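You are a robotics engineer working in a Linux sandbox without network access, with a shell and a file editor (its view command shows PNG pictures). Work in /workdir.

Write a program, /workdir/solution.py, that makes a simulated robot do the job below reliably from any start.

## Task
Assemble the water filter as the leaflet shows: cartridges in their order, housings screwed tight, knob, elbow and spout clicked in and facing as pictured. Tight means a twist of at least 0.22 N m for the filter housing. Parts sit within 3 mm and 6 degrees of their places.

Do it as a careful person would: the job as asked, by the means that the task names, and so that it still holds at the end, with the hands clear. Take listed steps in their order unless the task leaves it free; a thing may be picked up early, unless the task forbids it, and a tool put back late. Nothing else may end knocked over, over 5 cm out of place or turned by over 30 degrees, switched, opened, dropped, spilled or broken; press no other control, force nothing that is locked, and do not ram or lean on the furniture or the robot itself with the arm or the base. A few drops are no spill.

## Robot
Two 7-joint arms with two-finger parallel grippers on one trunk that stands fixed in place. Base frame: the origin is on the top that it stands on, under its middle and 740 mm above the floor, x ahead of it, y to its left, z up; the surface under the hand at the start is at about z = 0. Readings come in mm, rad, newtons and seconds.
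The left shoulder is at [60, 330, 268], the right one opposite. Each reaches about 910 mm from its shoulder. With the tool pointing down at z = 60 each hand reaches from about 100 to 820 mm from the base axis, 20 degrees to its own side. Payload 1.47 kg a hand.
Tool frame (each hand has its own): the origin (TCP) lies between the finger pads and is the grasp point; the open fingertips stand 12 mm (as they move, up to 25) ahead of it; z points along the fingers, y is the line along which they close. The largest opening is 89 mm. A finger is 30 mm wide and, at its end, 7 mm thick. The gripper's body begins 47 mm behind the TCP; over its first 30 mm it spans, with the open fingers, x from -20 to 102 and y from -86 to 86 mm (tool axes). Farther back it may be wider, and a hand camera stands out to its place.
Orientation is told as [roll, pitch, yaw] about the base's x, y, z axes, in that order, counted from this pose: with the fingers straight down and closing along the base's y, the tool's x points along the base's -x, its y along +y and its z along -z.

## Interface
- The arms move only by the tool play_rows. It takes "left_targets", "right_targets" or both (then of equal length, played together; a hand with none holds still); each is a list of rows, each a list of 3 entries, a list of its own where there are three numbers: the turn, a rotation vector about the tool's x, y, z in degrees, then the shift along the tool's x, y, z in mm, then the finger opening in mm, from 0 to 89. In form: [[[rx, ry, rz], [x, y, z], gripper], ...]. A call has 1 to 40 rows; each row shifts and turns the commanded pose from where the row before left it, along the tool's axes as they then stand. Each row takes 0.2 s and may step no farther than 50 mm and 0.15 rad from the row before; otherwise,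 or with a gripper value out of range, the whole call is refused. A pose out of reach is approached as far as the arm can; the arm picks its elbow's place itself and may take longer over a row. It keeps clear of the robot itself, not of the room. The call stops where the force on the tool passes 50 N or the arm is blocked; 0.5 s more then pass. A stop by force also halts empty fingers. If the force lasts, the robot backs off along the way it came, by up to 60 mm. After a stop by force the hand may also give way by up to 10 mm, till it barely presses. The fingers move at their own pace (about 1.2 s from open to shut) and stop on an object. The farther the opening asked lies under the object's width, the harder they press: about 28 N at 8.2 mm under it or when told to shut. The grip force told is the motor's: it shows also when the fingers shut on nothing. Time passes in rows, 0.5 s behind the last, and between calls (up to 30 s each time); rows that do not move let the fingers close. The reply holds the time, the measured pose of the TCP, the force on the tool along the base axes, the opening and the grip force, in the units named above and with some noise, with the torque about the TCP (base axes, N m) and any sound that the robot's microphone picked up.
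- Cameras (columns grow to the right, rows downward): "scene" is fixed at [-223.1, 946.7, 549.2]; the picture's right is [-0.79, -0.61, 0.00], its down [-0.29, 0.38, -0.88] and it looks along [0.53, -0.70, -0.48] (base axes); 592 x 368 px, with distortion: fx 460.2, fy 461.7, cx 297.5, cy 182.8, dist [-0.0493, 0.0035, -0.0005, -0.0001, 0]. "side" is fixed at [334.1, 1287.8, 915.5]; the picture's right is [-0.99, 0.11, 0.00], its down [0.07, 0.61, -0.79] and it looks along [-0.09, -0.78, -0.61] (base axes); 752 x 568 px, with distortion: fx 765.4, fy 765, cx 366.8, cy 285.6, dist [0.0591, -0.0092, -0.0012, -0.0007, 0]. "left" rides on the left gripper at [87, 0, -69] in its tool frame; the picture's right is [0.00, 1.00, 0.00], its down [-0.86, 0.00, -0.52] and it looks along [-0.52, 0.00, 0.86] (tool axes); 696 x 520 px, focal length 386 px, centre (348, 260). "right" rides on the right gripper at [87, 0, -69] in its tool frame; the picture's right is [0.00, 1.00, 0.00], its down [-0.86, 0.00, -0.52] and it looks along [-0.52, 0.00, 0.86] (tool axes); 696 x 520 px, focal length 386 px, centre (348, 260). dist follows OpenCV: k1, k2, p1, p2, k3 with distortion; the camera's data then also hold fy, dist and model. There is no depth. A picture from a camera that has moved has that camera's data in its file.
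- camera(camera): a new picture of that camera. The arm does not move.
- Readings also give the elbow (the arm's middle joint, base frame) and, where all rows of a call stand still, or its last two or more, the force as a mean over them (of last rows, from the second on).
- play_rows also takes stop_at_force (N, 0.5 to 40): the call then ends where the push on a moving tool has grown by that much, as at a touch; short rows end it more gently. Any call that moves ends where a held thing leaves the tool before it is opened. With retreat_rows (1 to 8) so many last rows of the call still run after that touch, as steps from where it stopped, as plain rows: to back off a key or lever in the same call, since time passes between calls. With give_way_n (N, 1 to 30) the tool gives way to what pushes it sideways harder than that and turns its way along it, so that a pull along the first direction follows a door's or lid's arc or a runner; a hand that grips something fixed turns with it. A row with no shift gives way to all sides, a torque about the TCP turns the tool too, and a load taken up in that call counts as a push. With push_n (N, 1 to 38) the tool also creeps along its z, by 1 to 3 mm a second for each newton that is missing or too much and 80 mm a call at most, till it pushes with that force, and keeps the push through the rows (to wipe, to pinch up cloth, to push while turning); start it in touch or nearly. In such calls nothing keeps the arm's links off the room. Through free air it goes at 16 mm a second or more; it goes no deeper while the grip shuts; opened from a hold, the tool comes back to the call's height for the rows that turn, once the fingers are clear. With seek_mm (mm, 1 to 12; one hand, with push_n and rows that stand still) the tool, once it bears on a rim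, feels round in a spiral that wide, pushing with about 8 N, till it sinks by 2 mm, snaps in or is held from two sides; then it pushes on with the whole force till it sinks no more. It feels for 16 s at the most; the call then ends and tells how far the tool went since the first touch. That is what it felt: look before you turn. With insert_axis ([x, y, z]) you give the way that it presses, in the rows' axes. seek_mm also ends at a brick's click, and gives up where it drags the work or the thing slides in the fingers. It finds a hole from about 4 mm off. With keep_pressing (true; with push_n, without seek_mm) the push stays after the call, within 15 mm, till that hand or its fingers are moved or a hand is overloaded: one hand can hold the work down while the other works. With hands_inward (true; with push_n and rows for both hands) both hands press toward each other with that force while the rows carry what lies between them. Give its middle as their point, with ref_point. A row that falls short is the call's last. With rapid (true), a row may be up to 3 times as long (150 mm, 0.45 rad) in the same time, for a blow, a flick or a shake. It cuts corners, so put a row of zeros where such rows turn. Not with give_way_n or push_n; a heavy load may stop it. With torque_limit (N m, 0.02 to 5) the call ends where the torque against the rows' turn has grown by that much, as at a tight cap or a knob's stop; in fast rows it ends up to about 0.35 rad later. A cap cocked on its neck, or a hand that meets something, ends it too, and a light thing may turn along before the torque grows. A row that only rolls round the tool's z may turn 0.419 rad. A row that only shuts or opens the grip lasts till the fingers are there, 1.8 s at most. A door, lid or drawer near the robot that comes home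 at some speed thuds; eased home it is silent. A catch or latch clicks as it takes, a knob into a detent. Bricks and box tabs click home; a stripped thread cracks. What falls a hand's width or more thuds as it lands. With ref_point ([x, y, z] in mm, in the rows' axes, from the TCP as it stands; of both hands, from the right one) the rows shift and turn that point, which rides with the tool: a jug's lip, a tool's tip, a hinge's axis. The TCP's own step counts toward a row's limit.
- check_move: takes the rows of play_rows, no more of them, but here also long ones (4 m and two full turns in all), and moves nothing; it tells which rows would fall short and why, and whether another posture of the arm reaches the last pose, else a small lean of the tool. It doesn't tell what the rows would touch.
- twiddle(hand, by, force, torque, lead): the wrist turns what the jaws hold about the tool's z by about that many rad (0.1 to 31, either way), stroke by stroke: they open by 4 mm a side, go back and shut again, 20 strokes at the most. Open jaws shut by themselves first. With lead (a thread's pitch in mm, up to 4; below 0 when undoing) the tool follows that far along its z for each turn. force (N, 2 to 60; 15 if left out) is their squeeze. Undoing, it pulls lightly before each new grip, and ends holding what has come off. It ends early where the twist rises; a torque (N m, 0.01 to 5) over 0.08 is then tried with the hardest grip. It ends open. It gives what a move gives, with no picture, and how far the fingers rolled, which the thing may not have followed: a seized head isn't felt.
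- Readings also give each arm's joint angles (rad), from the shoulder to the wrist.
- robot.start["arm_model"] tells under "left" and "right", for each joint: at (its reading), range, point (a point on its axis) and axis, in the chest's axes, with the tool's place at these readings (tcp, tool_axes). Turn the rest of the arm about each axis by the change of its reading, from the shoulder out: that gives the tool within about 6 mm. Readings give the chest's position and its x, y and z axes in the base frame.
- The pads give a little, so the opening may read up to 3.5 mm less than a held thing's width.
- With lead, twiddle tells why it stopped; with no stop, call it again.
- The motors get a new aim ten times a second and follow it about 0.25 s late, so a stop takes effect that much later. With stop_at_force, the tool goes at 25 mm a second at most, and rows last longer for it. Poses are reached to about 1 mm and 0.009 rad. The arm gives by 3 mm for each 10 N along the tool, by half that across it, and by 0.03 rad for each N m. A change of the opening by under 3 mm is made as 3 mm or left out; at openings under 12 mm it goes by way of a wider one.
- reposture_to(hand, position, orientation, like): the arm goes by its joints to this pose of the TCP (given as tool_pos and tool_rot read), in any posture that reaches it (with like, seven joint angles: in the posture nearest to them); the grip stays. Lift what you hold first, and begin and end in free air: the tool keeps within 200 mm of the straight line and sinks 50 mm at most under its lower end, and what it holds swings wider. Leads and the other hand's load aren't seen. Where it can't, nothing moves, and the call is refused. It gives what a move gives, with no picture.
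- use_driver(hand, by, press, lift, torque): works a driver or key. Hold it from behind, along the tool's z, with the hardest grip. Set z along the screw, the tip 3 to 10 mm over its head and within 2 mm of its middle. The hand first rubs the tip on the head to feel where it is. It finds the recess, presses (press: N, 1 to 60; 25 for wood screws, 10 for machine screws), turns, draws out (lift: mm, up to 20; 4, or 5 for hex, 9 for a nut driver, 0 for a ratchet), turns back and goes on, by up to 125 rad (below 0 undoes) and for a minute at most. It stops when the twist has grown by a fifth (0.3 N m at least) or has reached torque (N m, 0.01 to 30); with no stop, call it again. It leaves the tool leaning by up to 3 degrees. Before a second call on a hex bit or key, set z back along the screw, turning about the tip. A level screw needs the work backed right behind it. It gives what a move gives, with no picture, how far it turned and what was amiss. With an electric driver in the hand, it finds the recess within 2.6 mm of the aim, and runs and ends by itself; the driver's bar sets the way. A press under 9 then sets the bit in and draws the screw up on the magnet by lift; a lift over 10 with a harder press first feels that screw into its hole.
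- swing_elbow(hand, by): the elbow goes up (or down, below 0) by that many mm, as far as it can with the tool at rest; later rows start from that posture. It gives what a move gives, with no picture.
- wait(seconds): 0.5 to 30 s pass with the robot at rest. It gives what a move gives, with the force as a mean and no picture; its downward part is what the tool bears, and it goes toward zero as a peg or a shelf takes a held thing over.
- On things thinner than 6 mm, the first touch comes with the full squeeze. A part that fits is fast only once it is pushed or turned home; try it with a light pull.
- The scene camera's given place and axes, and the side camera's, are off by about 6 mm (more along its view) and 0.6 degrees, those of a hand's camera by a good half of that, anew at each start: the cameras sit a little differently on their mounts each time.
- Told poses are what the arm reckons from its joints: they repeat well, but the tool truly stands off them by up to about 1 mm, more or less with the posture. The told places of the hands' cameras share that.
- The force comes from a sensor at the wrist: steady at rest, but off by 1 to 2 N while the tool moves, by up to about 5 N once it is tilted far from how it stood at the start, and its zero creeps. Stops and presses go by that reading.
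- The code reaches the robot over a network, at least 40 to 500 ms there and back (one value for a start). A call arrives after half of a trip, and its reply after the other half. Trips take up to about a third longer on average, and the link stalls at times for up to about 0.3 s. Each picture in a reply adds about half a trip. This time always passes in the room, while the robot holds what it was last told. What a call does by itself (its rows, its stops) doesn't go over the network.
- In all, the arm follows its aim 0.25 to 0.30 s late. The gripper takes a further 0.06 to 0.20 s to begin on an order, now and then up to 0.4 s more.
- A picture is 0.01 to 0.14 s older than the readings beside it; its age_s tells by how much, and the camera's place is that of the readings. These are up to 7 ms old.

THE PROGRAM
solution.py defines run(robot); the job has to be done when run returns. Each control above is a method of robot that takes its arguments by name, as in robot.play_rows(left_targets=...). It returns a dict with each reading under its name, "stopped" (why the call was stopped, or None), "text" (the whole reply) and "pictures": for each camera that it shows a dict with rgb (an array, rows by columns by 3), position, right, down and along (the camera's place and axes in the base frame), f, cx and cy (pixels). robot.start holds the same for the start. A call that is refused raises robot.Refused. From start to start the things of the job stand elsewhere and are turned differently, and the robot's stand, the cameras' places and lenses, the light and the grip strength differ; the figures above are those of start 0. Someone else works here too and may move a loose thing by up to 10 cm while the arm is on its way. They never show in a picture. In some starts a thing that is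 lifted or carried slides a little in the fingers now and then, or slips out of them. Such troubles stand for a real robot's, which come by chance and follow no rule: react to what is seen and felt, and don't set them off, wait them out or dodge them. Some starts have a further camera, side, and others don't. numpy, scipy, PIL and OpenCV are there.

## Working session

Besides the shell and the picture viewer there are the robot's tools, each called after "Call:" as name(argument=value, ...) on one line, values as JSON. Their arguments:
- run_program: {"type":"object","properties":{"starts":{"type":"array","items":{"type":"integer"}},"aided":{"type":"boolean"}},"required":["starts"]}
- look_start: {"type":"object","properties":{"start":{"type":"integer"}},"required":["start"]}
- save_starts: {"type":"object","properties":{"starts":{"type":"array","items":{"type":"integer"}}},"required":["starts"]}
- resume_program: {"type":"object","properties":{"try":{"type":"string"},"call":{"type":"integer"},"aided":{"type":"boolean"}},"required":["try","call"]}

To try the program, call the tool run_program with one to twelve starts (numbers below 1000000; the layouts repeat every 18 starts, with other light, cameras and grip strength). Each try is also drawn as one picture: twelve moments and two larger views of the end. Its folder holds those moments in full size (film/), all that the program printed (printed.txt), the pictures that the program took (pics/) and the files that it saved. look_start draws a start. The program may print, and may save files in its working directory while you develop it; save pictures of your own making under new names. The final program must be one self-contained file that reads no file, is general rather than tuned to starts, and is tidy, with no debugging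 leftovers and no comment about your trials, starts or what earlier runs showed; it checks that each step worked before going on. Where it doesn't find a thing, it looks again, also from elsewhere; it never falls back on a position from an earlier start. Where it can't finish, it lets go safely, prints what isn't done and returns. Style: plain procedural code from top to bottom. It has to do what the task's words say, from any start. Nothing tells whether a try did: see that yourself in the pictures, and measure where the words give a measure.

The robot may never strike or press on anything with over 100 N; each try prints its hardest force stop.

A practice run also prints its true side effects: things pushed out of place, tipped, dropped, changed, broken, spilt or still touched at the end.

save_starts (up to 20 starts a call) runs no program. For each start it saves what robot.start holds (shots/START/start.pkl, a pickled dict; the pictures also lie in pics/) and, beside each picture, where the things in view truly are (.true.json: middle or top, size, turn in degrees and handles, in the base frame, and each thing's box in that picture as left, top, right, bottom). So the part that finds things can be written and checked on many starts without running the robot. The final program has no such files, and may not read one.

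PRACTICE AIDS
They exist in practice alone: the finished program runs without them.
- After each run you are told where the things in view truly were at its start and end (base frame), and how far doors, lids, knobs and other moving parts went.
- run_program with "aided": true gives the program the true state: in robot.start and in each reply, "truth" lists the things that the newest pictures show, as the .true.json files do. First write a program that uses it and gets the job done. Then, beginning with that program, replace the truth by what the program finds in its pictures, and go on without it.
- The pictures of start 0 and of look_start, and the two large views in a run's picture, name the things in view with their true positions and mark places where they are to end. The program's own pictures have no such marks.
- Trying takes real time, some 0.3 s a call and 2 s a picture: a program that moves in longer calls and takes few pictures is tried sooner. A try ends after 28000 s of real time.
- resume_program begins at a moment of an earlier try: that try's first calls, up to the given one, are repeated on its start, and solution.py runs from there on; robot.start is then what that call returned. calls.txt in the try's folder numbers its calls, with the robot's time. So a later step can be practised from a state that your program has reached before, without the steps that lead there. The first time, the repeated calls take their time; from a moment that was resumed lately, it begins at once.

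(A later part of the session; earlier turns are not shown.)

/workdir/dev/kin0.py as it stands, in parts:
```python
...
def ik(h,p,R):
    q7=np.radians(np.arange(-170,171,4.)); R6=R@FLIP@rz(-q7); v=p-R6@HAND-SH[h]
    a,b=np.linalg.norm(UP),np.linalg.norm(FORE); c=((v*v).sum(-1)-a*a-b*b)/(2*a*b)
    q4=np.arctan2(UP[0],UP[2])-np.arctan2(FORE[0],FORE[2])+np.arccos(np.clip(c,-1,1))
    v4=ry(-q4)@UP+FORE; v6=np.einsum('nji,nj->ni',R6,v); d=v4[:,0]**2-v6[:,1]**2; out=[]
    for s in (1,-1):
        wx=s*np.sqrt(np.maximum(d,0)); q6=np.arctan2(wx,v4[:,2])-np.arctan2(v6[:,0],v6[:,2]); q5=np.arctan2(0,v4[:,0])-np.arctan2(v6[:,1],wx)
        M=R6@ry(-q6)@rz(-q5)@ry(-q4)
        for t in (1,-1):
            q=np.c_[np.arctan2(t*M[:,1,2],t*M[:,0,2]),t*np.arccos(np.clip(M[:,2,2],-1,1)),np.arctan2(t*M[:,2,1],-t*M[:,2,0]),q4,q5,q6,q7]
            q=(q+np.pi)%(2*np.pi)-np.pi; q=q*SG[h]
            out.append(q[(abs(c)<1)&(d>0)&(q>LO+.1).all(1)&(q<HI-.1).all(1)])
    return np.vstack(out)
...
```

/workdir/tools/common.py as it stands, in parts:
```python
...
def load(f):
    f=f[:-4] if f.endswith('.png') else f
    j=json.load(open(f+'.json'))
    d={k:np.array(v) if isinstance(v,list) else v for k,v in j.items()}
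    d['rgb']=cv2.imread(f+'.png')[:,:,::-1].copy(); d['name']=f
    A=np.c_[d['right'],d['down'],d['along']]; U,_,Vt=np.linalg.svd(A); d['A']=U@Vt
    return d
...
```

View /workdir/view/a.png

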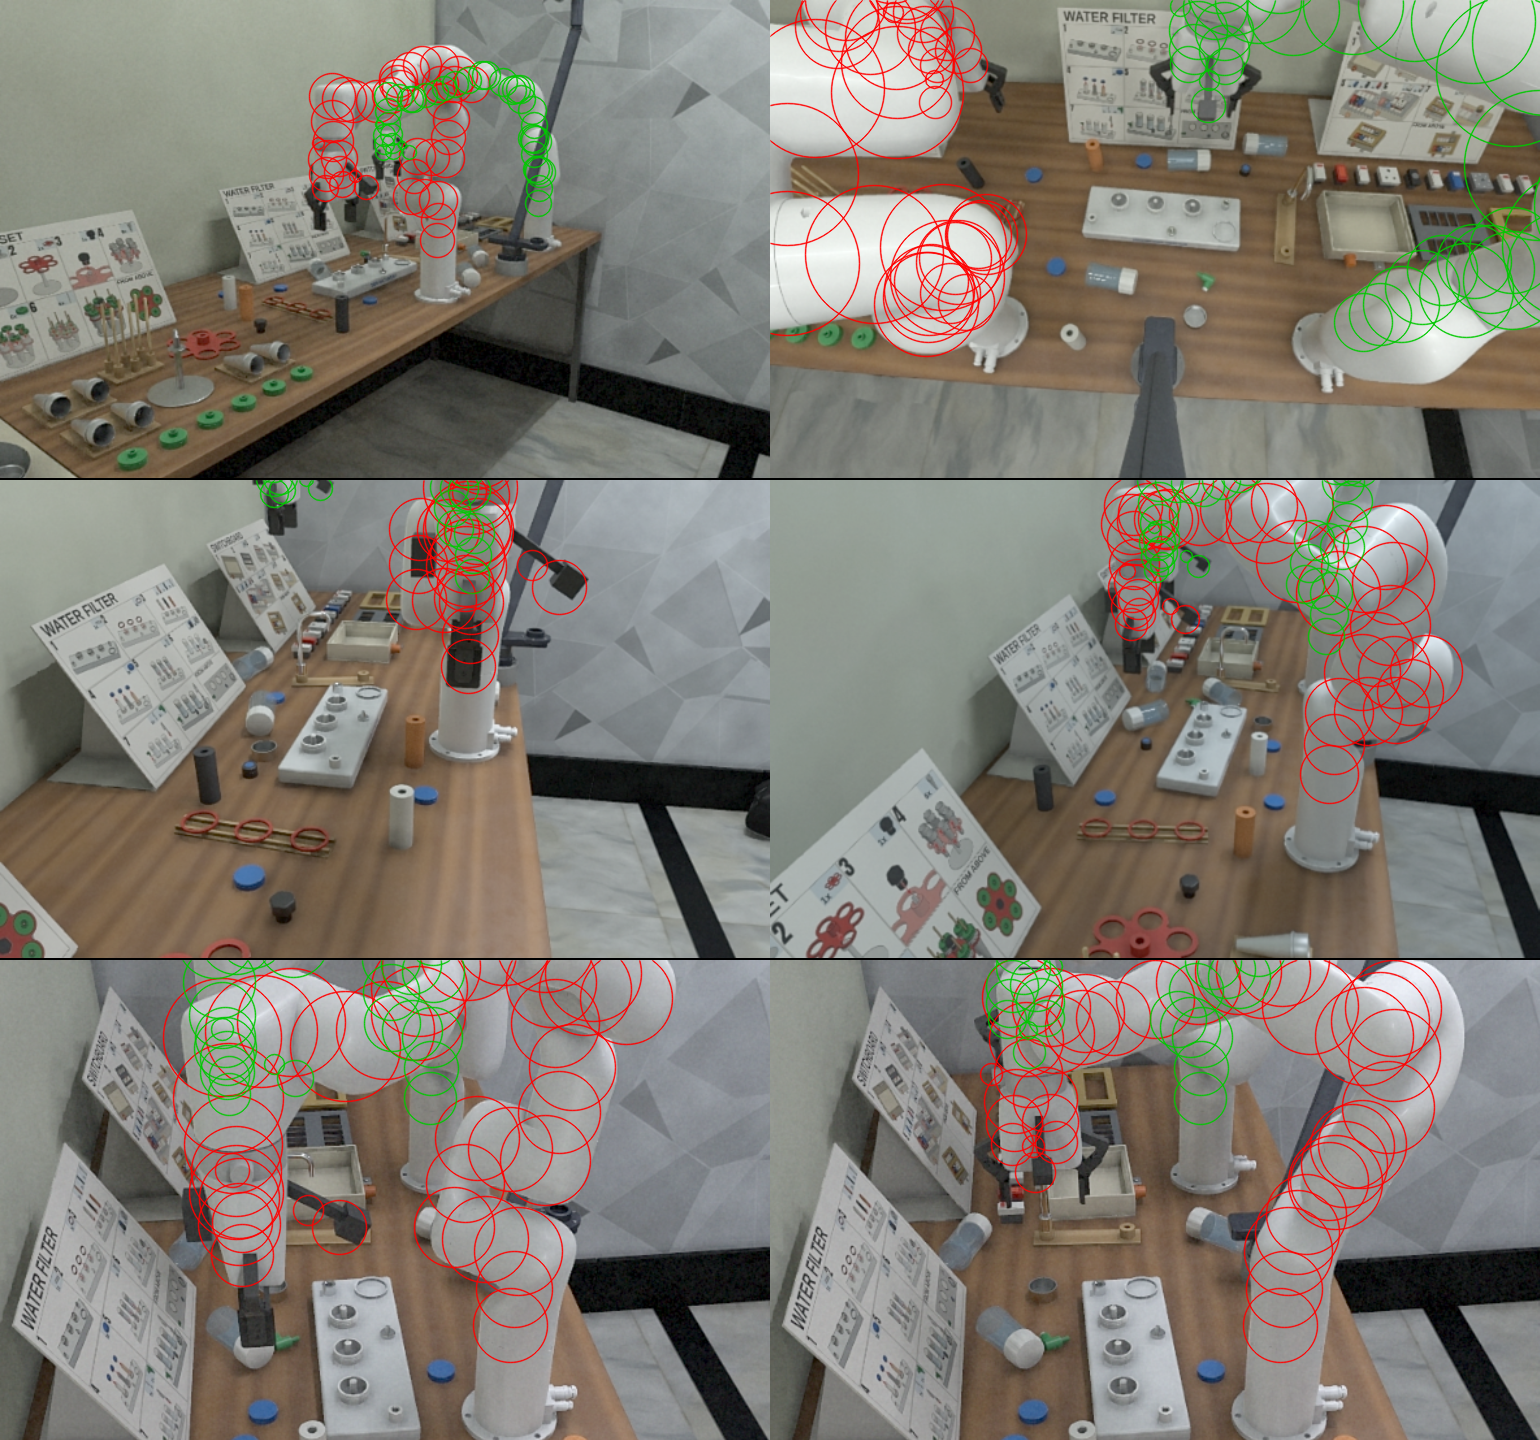

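```bash
mkdir -p /workdir/src; cd /workdir; cat > src/a_head.py <<'E'
"""Assembles the water filter as its leaflet shows. Lengths are in mm, angles in degrees (joints in rad)."""
import cv2
import numpy as np
from scipy import ndimage
from scipy.spatial.transform import Rotation

cv2.setNumThreads(1)
HANDS = ("left", "right")
X, Y, Z = np.eye(3)
bot = {}      # the robot, its last readings, the commanded poses, the cameras' mounts, what each hand holds
world = {}    # the base, the parts and everything else that has been seen on the table


class Trouble(Exception):
    """A step did not work out and has to be begun again from a fresh look."""


# ---------------------------------------------------------------- poses

def pose(turn=None, place=(0, 0, 0)):
    T = np.eye(4)
    T[:3, :3] = np.eye(3) if turn is None else turn
    T[:3, 3] = place
    return T


def spin(axis, degrees):
    return Rotation.from_rotvec(np.radians(degrees) * np.asarray(axis, float)).as_matrix()


def inverse(T):
    return pose(T[:3, :3].T, -T[:3, :3].T @ T[:3, 3])


def apply(T, points):
    return np.asarray(points, float) @ T[:3, :3].T + T[:3, 3]


def shifted(T, by):
    return pose(T[:3, :3], T[:3, 3] + by)


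def unit(v):
    return v / np.maximum(np.linalg.norm(v, axis=-1, keepdims=True), 1e-9)


def heading(v):
    return np.degrees(np.arctan2(v[1], v[0]))


FINGERS_DOWN = np.diag([-1.0, 1, -1])


def tool_turn(yaw, pitch=0):
    return spin(Z, yaw) @ spin(Y, pitch) @ FINGERS_DOWN


E
cat > src/b_arm.py <<'E'
# ---------------------------------------------------------------- the arms

UPPER_ARM, FOREARM, WRIST = np.array([[52.5, 0, 293], [-77.5, 0, 342.5], [-76, 0, 246.7]])
TOOL_FLIP = np.diag([-1.0, -1, 1])
JOINT_SIGN = {"left": np.array([-1, 1, -1, 1, -1, 1, -1.0]), "right": np.ones(7)}
SIDE = {"left": 1, "right": -1}
JOINT_LOW = np.array([-3.054, -2.024, -3.054, -0.052, -3.054, -1.658, -3.054])
JOINT_HIGH = np.array([3.054, 2.059, 3.054, 3.159, 3.054, 3.106, 3.054])
PARKED = np.array([-1.2, -0.7, 0, 1.3, 0, 1.9, 1.2])
# Balls that cover the left arm's links (link, x, y, z, radius); the right arm is its mirror image.
LINK_BALLS = np.array([
    [0, 0, 0, -220, 47], [0, 0, 0, -165, 47], [0, 0, 0, -110, 47], [0, 0, 0, -55, 47], [0, 0, 0, 0, 52],
    [0, 0, -45, 0, 52], [1, 0, -90, 0, 50], [1, 0, -90, 55, 48], [1, 0, -90, 110, 50], [1, 0, -45, 110, 50],
    [1, 0, 0, 110, 52], [1, 0, 0, 165, 47], [2, 0, 0, 215, 48], [2, 25, -20, 255, 48], [2, 52, -20, 293, 48],
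    [2, 52, 25, 293, 48], [3, 0, 75, 0, 46], [3, -38, 70, 45, 46], [3, -77, 50, 90, 46], [3, -77, 0, 90, 48],
    [3, -77, 0, 140, 45], [4, 0, 0, -155, 45], [4, 0, 25, -115, 42], [4, 0, 60, -80, 40], [4, 0, 62, -40, 40],
    [4, 0, 58, 0, 44], [5, 0, -10, 0, 48], [5, -38, 0, -5, 46], [5, -76, 0, -10, 48], [5, -76, 0, 40, 45]], float)
LINK_OF_BALL = LINK_BALLS[:, 0].astype(int)
# Balls that cover the gripper's body and its camera (x, y, z, radius in the tool frame).
BODY_BALLS = np.array([
    [0, 0, -165, 42], [0, 42, -165, 16], [0, -42, -165, 16], [0, 16, -132, 40], [0, -16, -132, 40],
    [0, 22, -100, 34], [0, -22, -100, 34], [0, 31, -68, 24], [0, 0, -68, 24], [0, -31, -68, 24],
    [-40, 0, -108, 26], [87, 0, -78, 24], [58, 0, -98, 14]], float)


def fingertip(gap):
    """How far the fingertips stand ahead of the tool's origin."""
    return float(np.interp(gap, [0, 8, 17, 30, 40, 52, 70, 89], [24.6, 25.3, 25.4, 25.1, 24.4, 22.9, 19, 12.3]))


def hand_balls(gap):
    """The gripper at this opening as balls in the tool frame, a small safety margin included."""
    pad = [[x, y, 2, 2] for x in (-15, -7.5, 0, 7.5, 15) for y in (0, 6.5)]
    pad += [[x, y, back, 2.5] for back in (11, 25, 40) for x, y in ((-15, 3), (15, 3), (-8, 13), (8, 13), (0, 0))]
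    links = [[x, y, back, 15] for x in (-6, 6) for y, back in ((8, 50), (24, 60), (38, 73))]
    one = np.array(pad + links) * [1, 1, -1, 1] + [0, gap / 2, fingertip(gap), 0]
    return np.vstack([BODY_BALLS + [0, 0, 0, 4], one, one * [1, -1, 1, 1]])


def axis_turns(angle, about):
    i, j = ((0, 1), (2, 0))[about == "y"]
    M = np.zeros(np.shape(angle) + (3, 3))
    M[..., 3 - i - j, 3 - i - j] = 1
    M[..., i, i] = M[..., j, j] = np.cos(angle)
    M[..., j, i] = np.sin(angle)
    M[..., i, j] = -np.sin(angle)
    return M


def link_frames(hand, q):
    """Axes and origins of the six links and the tool, for each row of joint angles."""
    q = np.atleast_2d(q) * JOINT_SIGN[hand]
    turns = [axis_turns(q[:, 0], "z")]
    for k in range(1, 7):
        turns.append(turns[-1] @ axis_turns(q[:, k], "zy"[k % 2]))
    shoulder = np.broadcast_to(bot["shoulder"][hand], (len(q), 3))
    elbow = shoulder + turns[2] @ UPPER_ARM
    wrist = elbow + turns[3] @ FOREARM
    origins = [shoulder, shoulder, shoulder, elbow, wrist, wrist, wrist + turns[5] @ WRIST]
    return np.stack(turns[:6] + [turns[6] @ TOOL_FLIP], 1), np.stack(origins, 1)


def tool_at(hand, q):
    turns, origins = link_frames(hand, q)
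    return pose(turns[0, 6], origins[0, 6])


def arm_balls(hand, q, tool_balls):
    """Centres (posture, ball, xyz) and radii of the balls round the links and then those that ride on the tool."""
    turns, origins = link_frames(hand, q)
    local = LINK_BALLS[:, 1:4] * [1, SIDE[hand], 1]
    links = origins[:, LINK_OF_BALL] + np.einsum("nbij,bj->nbi", turns[:, LINK_OF_BALL], local)
    tool = origins[:, 6:] + tool_balls[:, :3] @ turns[:, 6].transpose(0, 2, 1)
    return np.concatenate([links, tool], 1), np.r_[LINK_BALLS[:, 4], tool_balls[:, 3]]


def postures(hand, T):
    """Joint angles that reach this tool pose, in closed form for a sweep of the last joint."""
    q7 = np.radians(np.arange(-165, 166, 5.0))
    R6 = T[:3, :3] @ TOOL_FLIP @ axis_turns(-q7, "z")
    span = T[:3, 3] - R6 @ WRIST - bot["shoulder"][hand]
    a, b = np.linalg.norm(UPPER_ARM), np.linalg.norm(FOREARM)
    bend = ((span ** 2).sum(1) - a * a - b * b) / (2 * a * b)
    q4 = np.arctan2(*UPPER_ARM[::2]) - np.arctan2(*FOREARM[::2]) + np.arccos(np.clip(bend, -1, 1))
    in4 = axis_turns(-q4, "y") @ UPPER_ARM + FOREARM
    in6 = np.einsum("nji,nj->ni", R6, span)
    rest = in4[:, 0] ** 2 - in6[:, 1] ** 2
    found = []
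    for wrist_side in (1, -1):
        x = wrist_side * np.sqrt(np.maximum(rest, 0))
        q6 = np.arctan2(x, in4[:, 2]) - np.arctan2(in6[:, 0], in6[:, 2])
        q5 = np.arctan2(0, in4[:, 0]) - np.arctan2(in6[:, 1], x)
        M = R6 @ axis_turns(-q6, "y") @ axis_turns(-q5, "z") @ axis_turns(-q4, "y")
        for s in (1, -1):
            q = np.c_[np.arctan2(s * M[:, 1, 2], s * M[:, 0, 2]), s * np.arccos(np.clip(M[:, 2, 2], -1, 1)),
                      np.arctan2(s * M[:, 2, 1], -s * M[:, 2, 0]), q4, q5, q6, q7]
            q = ((q + np.pi) % (2 * np.pi) - np.pi) * JOINT_SIGN[hand]
            found.append(q[(abs(bend) < 0.985) & (rest > 0) & (joint_room(q) > 0.06)])
    return np.vstack(found)


def joint_room(q):
    return np.minimum(q - JOINT_LOW, JOINT_HIGH - q).min(-1)


def follow(hand, q, goal):
    """Where the joints go when rows lead the tool straight to the goal, and for which postures that works."""
    q = np.array(np.atleast_2d(q))
    fine = np.ones(len(q), bool)
    for share in (1 / 3, 1 / 2, 1, 1, 1):
        turns, origins = link_frames(hand, q)
        axes = np.stack([turns[:, k, :, 2 - k % 2] for k in range(7)], 1) * JOINT_SIGN[hand][:, None]
        J = np.concatenate([np.cross(axes, origins[:, 6:] - origins), 200 * axes], 2).transpose(0, 2, 1)
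        twist = Rotation.from_matrix(goal[:3, :3] @ turns[:, 6].transpose(0, 2, 1)).as_rotvec()
        error = np.c_[goal[:3, 3] - origins[:, 6], 200 * twist]
        pull = np.linalg.solve(J @ J.transpose(0, 2, 1) + 25 * np.eye(6), share * error[..., None])
        step = (J.transpose(0, 2, 1) @ pull)[..., 0]
        q += step
        fine &= (joint_room(q) > 0.04) & (abs(step).max(1) < 0.6)
    return q, fine & (abs(error).max(1) < 1)


# ---------------------------------------------------------------- solids and free space

def rod(a, b, radius, paint=None):
    """A cylinder from a to b, as (pose, half sizes, is round, colour)."""
    a, b = np.array(a, float), np.array(b, float)
    z = unit(b - a)
    x = unit(np.cross(Y if abs(z[1]) < 0.9 else X, z))
    return pose(np.c_[x, np.cross(z, x), z], (a + b) / 2), np.array([radius, radius, np.linalg.norm(b - a) / 2]), True, paint


def post(bottom, top, radius, paint=None, at=(0, 0)):
    return rod([*at, bottom], [*at, top], radius, paint)


def block(low, high, paint=None):
    low, high = np.array(low, float), np.array(high, float)
    return pose(None, (low + high) / 2), (high - low) / 2, False, paint


def placed(solids, T):
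    return [(T @ own, half, is_round, paint) for own, half, is_round, paint in solids]


def distance_to(points, solids, limit=60.0):
    """Signed distance from each point to the nearest solid, up to the limit."""
    nearest = np.full(len(points), limit)
    low, high = points.min(0) - limit, points.max(0) + limit
    for T, half, is_round, _ in solids:
        extent = abs(T[:3, :3]) @ half
        if (T[:3, 3] + extent < low).any() or (T[:3, 3] - extent > high).any():
            continue
        local = abs((points - T[:3, 3]) @ T[:3, :3])
        over = np.c_[np.hypot(local[:, 0], local[:, 1]), local[:, 2]] - half[1:] if is_round else local - half
        gap = np.sqrt((np.maximum(over, 0) ** 2).sum(1)) + np.minimum(over.max(1), 0)
        np.minimum(nearest, gap, out=nearest)
    return nearest


def stand_solids():
    """The robot's mast and the feet of its arms."""
    solids = [post(0, 48, 54), post(0, 85, 30), block([-115, -30, 80], [84, 30, 104]),
              rod([-20, 0, 100], [-180, 0, 1000], 30)]
    for x, y, _ in bot["shoulder"].values():
        solids += [post(0, 14, 64, at=(x, y)), block([x - 90, y - 30, 0], [x, y + 30, 65])]
    return solids


def room_gap(centres, radii, without=None):
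    """For each set of balls, its least distance to the table and to all that stands on it, bar one part."""
    points = centres.reshape(-1, 3)
    solids = world["fixed"] + [s for part in world["parts"] if part is not without for s in solids_of(part)]
    gap = np.minimum(distance_to(points, solids, 90.0), clutter_distance(points))
    return (gap.reshape(centres.shape[:-1]) - radii).min(-1)


def clutter_distance(points):
    cells = (points - [*MAP_CORNER, 0]) / FIELD_CELL - 0.5
    gap = ndimage.map_coordinates(world["field"], cells.T, order=1, mode="nearest")
    return gap + np.maximum(0, points[:, 2] - FIELD_CELL * world["field"].shape[2])


def ball_gap(centres, radii, others, other_radii):
    square = (centres ** 2).sum(-1)[..., None] + (others ** 2).sum(-1)[..., None, :] - 2 * centres @ np.swapaxes(others, -1, -2)
    return (np.sqrt(np.maximum(square, 0)) - radii[:, None] - other_radii).min((-1, -2))


def other_hand(hand):
    return HANDS[1 - HANDS.index(hand)]


def arm_gap(hand, q, tool_balls, other_q, without=None):
    """Spare room of the arm in each posture: from itself, from the other arm and, for its links, from the room."""
    centres, radii = arm_balls(hand, q, tool_balls)
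    link = np.r_[LINK_OF_BALL, np.full(len(tool_balls), 6)]
    others, other_radii = arm_balls(other_hand(hand), other_q, hand_balls(89)[::2])
    gap = ball_gap(centres[:, link > 0], radii[link > 0], others[0], other_radii) - 15
    for far, near, margin in ((link == 6, link <= 2, 10), ((link == 4) | (link == 5), link <= 1, 6),
                              (link == 6, (link == 3) | (np.arange(len(link)) == 21), 0), (link == 3, link == 0, 0)):
        gap = np.minimum(gap, ball_gap(centres[:, far], radii[far], centres[:, near], radii[near]) - margin)
    moving = (link >= 2) & (link <= 5)
    floor = (centres[:, moving, 2] - radii[moving]).min(1)
    return np.minimum(gap, np.minimum(room_gap(centres[:, moving], radii[moving], without), floor) - 15)


def tool_gap(poses, tool_balls, without=None):
    return room_gap(np.array([apply(T, tool_balls[:, :3]) for T in poses]), tool_balls[:, 3], without).min()


def parked(hand):
    return PARKED * [-SIDE[hand], 1, 1, 1, 1, 1, SIDE[hand]] * JOINT_SIGN[hand]


def reach(hand, way, tool_balls, without=None):
    """The best posture from which rows can lead the tool through these poses, as (cost, joints), or None."""
    between = [pose(b[:3, :3], (a[:3, 3] + b[:3, 3]) / 2) for a, b in zip(way, way[1:])]
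    spare = tool_gap(way + between, tool_balls, without)
    lowest = min((apply(T, tool_balls[:, :3])[:, 2] - tool_balls[:, 3]).min() for T in way)
    q = postures(hand, way[0]) if spare > 0 and lowest > -1 else []
    if not len(q):
        return None
    turns, origins = link_frames(hand, q)
    awkward = (0.6 * q[:, 2] ** 2 + 0.3 * q[:, 4] ** 2 + 0.2 * q[:, 0] ** 2 + 6 * np.maximum(0, 0.35 - joint_room(q))
               + 2 * np.maximum(0, 0.35 - abs(q[:, 5])) + np.maximum(0, 420 - origins[:, 3, 2]) / 150)
    cost = awkward + 0.05 * ((q - joints(hand)) ** 2).sum(1)
    gap = arm_gap(hand, q, tool_balls[:len(BODY_BALLS)], parked(other_hand(hand)), without)
    best = [k for k in np.argsort(cost + np.maximum(0, 25 - gap) / 10) if gap[k] > 0][:10]
    if not best:
        return None
    q, cost, gap, now = q[best], cost[best], gap[best], q[best]
    for T in way[1:]:
        now, fine = follow(hand, now, T)
        gap = np.minimum(gap, arm_gap(hand, now, tool_balls, parked(other_hand(hand)), without))
        cost = np.where(fine & (gap > 0), cost + 3 * np.maximum(0, 0.25 - joint_room(now)), np.inf)
    cost = cost + np.maximum(0, 25 - gap) / 10 + np.maximum(0, 14 - spare) / 5
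    return (cost.min(), q[cost.argmin()]) if np.isfinite(cost.min()) else None


E
cat > src/c_move.py <<'E'
# ---------------------------------------------------------------- moving

def joints(hand):
    return np.array(bot["reading"][hand + "_joint angles"])


def tool_pose(hand):
    reading = bot["reading"]
    return pose(Rotation.from_euler("xyz", reading[hand + "_tool_rot"]).as_matrix() @ FINGERS_DOWN,
                reading[hand + "_tool_pos"])


def opening(hand):
    return bot["reading"][hand + "_finger_gap"]


def heard(*sounds):
    return any(sound in line for line in bot["reading"]["text"].split("\n") if line.startswith("heard") for sound in sounds)


def play(hand, rows, **options):
    """Plays (turn, shift) rows at the present opening. Tells whether they ran to their end."""
    rows = [[[float(v) for v in turn], [float(v) for v in shift], float(bot["grip"][hand])] for turn, shift in rows]
    for first in range(0, len(rows), 40):
        bot["reading"] = bot["robot"].play_rows(**{hand + "_targets": rows[first:first + 40]}, **options)
        if bot["reading"]["stopped"] or "out of reach" in bot["reading"]["text"]:
            return False
    return True


def still(count=1):
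    return [(np.zeros(3), np.zeros(3))] * count


def straight_rows(start, goal, step):
    turn = Rotation.from_matrix(start[:3, :3].T @ goal[:3, :3]).as_rotvec()
    shift = start[:3, :3].T @ (goal[:3, 3] - start[:3, 3])
    count = int(max(1, np.ceil(np.linalg.norm(shift) / step), np.ceil(np.linalg.norm(turn) / 0.12)))
    return [(np.degrees(turn / count), Rotation.from_rotvec(-turn * k / count).apply(shift / count)) for k in range(count)]


def move(hand, goal, step=30, touch=None):
    """Moves straight to the goal. With touch (N), ends at that push and tells whether it came."""
    start = bot["aim"][hand]
    rows = straight_rows(start, goal, step)
    if play(hand, rows, stop_at_force=touch) if touch else play(hand, rows + still()):
        bot["aim"][hand] = goal
        return False
    reason = bot["reading"]["stopped"] or "out of reach"
    bot["aim"][hand] = tool_pose(hand)
    if not touch or "as much as was asked" not in reason:
        raise Trouble(f"the {hand} hand was stopped: {reason}")
    along = unit(goal[:3, 3] - start[:3, 3])
    bot["aim"][hand] = shifted(pose(goal[:3, :3], start[:3, 3]), along * (along @ (tool_pose(hand) - start)[:3, 3]))
    return True


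def nudge(hand, by, step=30, touch=None):
    return move(hand, shifted(bot["aim"][hand], by), step, touch)


def set_grip(hand, gap):
    if gap != bot["grip"][hand]:
        bot["grip"][hand] = gap
        play(hand, still())


def riding_balls(hand):
    """The gripper and what it holds."""
    balls = hand_balls(opening(hand))
    part = bot["held"][hand]
    return balls if part is None else np.vstack([balls, load_balls(part["kind"], part["in_hand"])])


def posture_gap(hand, q, balls):
    centres, radii = arm_balls(hand, q, balls)
    centres, radii = centres[:, len(LINK_BALLS):], radii[len(LINK_BALLS):]
    low = (centres[..., 2] - radii).min(1)
    room = np.minimum(room_gap(centres, radii, bot["held"][hand]) - 10, low - CRUISE_HEIGHT)
    return np.minimum(arm_gap(hand, q, balls, joints(other_hand(hand)), bot["held"][hand]), room)


def swing_is_clear(hand, a, b, balls):
    """Whether the joints can go straight from a to b, never tighter than they stand at either end."""
    share = np.linspace(0, 1, 3 + int(abs(b - a).max() / 0.07))[:, None]
    gap = posture_gap(hand, a + share * (b - a), balls)
    return (gap > np.minimum(10, gap[0] + share[:, 0] * (gap[-1] - gap[0]) - 3)).all()


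def routes(hand, goal_q):
    """Yields clear ways to a posture, each a list of postures: straight, raised, or by way of others."""
    start, balls = joints(hand), riding_balls(hand)

    def raised(q, height):
        higher, fine = follow(hand, q, shifted(tool_at(hand, q), height * Z))
        return [higher[0]] if fine[0] and swing_is_clear(hand, q, higher[0], balls) else []

    def clear(stops):
        return all(swing_is_clear(hand, a, b, balls) for a, b in zip(stops, stops[1:]))

    if clear([start, goal_q]):
        yield [goal_q]
    for height in (60, 150):
        up, down = raised(start, height), raised(goal_q, height)
        for vias in ([up] if up else []) + ([down] if down else []) + ([up + down] if up and down else []):
            if clear((vias[:1] if vias[0] is (up or [None])[0] else [start] + vias[:1]) + vias[1:]
                     + ([] if vias[-1] is (down or [None])[0] else [goal_q])):
                yield vias + [goal_q]
    chance = np.random.default_rng(0)
    ends = [[q] + raised(q, 100) for q in (start, goal_q)]
    tries = (start + goal_q) / 2 + chance.normal(size=(400, 7)) * np.linspace(0.2, 1.0, 400)[:, None]
    tries = tries[joint_room(tries) > 0.1]
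    tries = tries[posture_gap(hand, tries, balls) > 15]
    tries = tries[link_frames(hand, tries)[1][:, 4:, 0].min(1) > -200][:40]
    leaving = [q for q in tries if clear([ends[0][-1], q])]
    arriving = [q for q in tries if clear([q, ends[1][-1]])]
    pairs = [(abs(a - start).max() + abs(a - b).max() + abs(b - goal_q).max(), i, j)
             for i, a in enumerate(leaving) for j, b in enumerate(arriving)]
    for _, i, j in sorted(pairs)[:40]:
        vias = [leaving[i]] if (leaving[i] == arriving[j]).all() else [leaving[i], arriving[j]]
        if clear(vias):
            yield ends[0][1:] + vias + ends[1][::-1]


def swing(hand, q, goal=None):
    """Goes straight by the joints to this posture, in halves where the tool strays far from a line."""
    start = joints(hand)
    places = link_frames(hand, np.linspace(start, q, 9))[1][:, 6]
    stray = np.linalg.norm(places - np.linspace(places[0], places[-1], 9), axis=1).max()
    if stray > 170 or places[:, 2].min() < min(places[0, 2], places[-1, 2]) - 40:
        swing(hand, (start + q) / 2)
        return swing(hand, q, goal)
    goal = tool_at(hand, q) if goal is None else goal
    angles = Rotation.from_matrix(goal[:3, :3] @ FINGERS_DOWN).as_euler("xyz")
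    bot["reading"] = bot["robot"].reposture_to(hand=hand, position=goal[:3, 3].tolist(), orientation=angles.tolist(),
                                               like=q.tolist())
    bot["aim"][hand] = goal
    if bot["reading"]["stopped"]:
        bot["aim"][hand] = tool_pose(hand)
        raise Trouble(f"the {hand} arm was stopped: {bot['reading']['stopped']}")


def travel(hand, q, goal=None):
    """Brings the arm to a posture by a clear way. Tells whether it got there."""
    for attempt in range(3):
        start = joints(hand)
        for count, route in enumerate(routes(hand, q)):
            try:
                for via in route[:-1]:
                    swing(hand, via)
                swing(hand, q, goal)
                return True
            except bot["robot"].Refused:
                if count == 3:
                    return False
                if abs(joints(hand) - start).max() > 0.02:
                    break
        else:
            return False
    return False


def park(hand):
    if abs(joints(hand) - parked(hand)).max() > 0.15:
        return travel(hand, parked(hand))
    return True


def bring(hand, q, goal):
    """Parks the other arm and brings this one to the goal."""
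    if not park(other_hand(hand)) and not (park(hand) and park(other_hand(hand))):
        raise Trouble("the arms are in each other's way")
    return travel(hand, q, goal)


E
python - <<'E'
import pickle,numpy as np
st=pickle.load(open('/workdir/shots/0/start.pkl','rb'))
print(st['arm_model']['left'])
for s in range(18):
    st=pickle.load(open(f'/workdir/shots/{s}/start.pkl','rb')); print(s,st['left_tool_pos'],st['right_tool_pos'],np.round(st['left_tool_rot'],2),st['arm_model']['left']['point'][1],st['arm_model']['right']['point'][1]) if s<6 else 0
print(st['pictures']['left'].keys())
E
ls runs/011_start0/pics | head -5; cat runs/011_start0/pics/*left.json | head -c 600
```

```text
{'at': [-0.81891, -0.38694, 0.207, 2.03889, 0.07819, 1.48196, 2.50682], 'range': [[-3.05433, 3.05433], [-2.02458, 2.05949], [-3.05433, 3.05433], [-0.05236, 3.15905], [-3.05433, 3.05433], [-1.65806, 3.10669], [-3.05433, 3.05433]], 'point': [[60.0, 330.0, 0.0], [60.0, 330.0, 0.0], [-15.5, 249.2, 271.4], [24.9, 276.6, 290.8], [308.8, 477.8, 337.5], [308.8, 477.8, 337.5], [370.1, 522.8, 240.5]], 'axis': [[0.0, 0.0, -1.0], [-0.7304, 0.683, 0.0], [0.2577, 0.2756, -0.9261], [-0.5848, 0.8074, 0.0776], [-0.8027, -0.5899, 0.0882], [-0.5922, 0.8058, -0.0002], [-0.0005, -0.0002, 1.0]], 'slides': [False, False, False, False, False, False, False], 'tcp': [370.2, 522.9, 90.7], 'tool_axes': [[-1.0, 0.001, -0.0005], [0.001, 1.0, 0.0002], [0.0005, 0.0002, -1.0]]}
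0 [370.1, 523.1, 358.5] [390.2, 32.4, 286.1] [0. 0. 0.] [60.0, 330.0, 0.0] [60.0, -330.0, 0.0]
1 [370.6, 522.5, 307.9] [461.6, 33.4, 286.5] [0. 0. 0.] [60.0, 330.0, 0.0] [60.0, -330.0, 0.0]
2 [378.8, 98.4, 323.0] [424.9, -183.0, 252.0] [0. 0. 0.] [60.0, 330.0, 0.0] [60.0, -330.0, 0.0]
3 [405.6, 222.0, 281.0] [444.7, -127.1, 284.8] [0. 0. 0.] [60.0, 330.0, 0.0] [60.0, -330.0, 0.0]
4 [455.2, 83.2, 279.8] [385.3, -256.4, 297.9] [0. 0. 0.] [60.0, 330.0, 0.0] [60.0, -330.0, 0.0]
5 [391.2, 328.9, 281.0] [507.3, -22.6, 293.2] [0. 0. 0.] [60.0, 330.0, 0.0] [60.0, -330.0, 0.0]
dict_keys(['position', 'right', 'down', 'along', 'f', 'cx', 'cy', 'age_s', 'rgb'])
000_left.json
000_left.png
000_right.json
000_right.png
000_scene.json
{"position": [283.4, 523.0, 428.1], "right": [0.0023, 1.0, 0.0004], "down": [0.8551, -0.0022, 0.5185], "along": [0.5185, -0.0009, -0.8551], "f": 385.8, "cx": 348.0, "cy": 260.0, "age_s": 0.041}{"position": [479.4, 464.5, 99.5], "right": [-0.0516, -0.9987, -0.0038], "down": [-0.8544, 0.0423, 0.518], "along": [-0.5172, 0.03, -0.8554], "f": 385.8, "cx": 348.0, "cy": 260.0, "age_s": 0.049}{"position": [479.4, 464.6, 99.6], "right": [-0.0516, -0.9987, -0.0039], "down": [-0.8545, 0.0422, 0.5178], "along": [-0.517, 0.03, -0.8555], "f": 385.8, "cx": 348.0, "cy": 260.0, "age_s": 0.041}{"position": [291
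```

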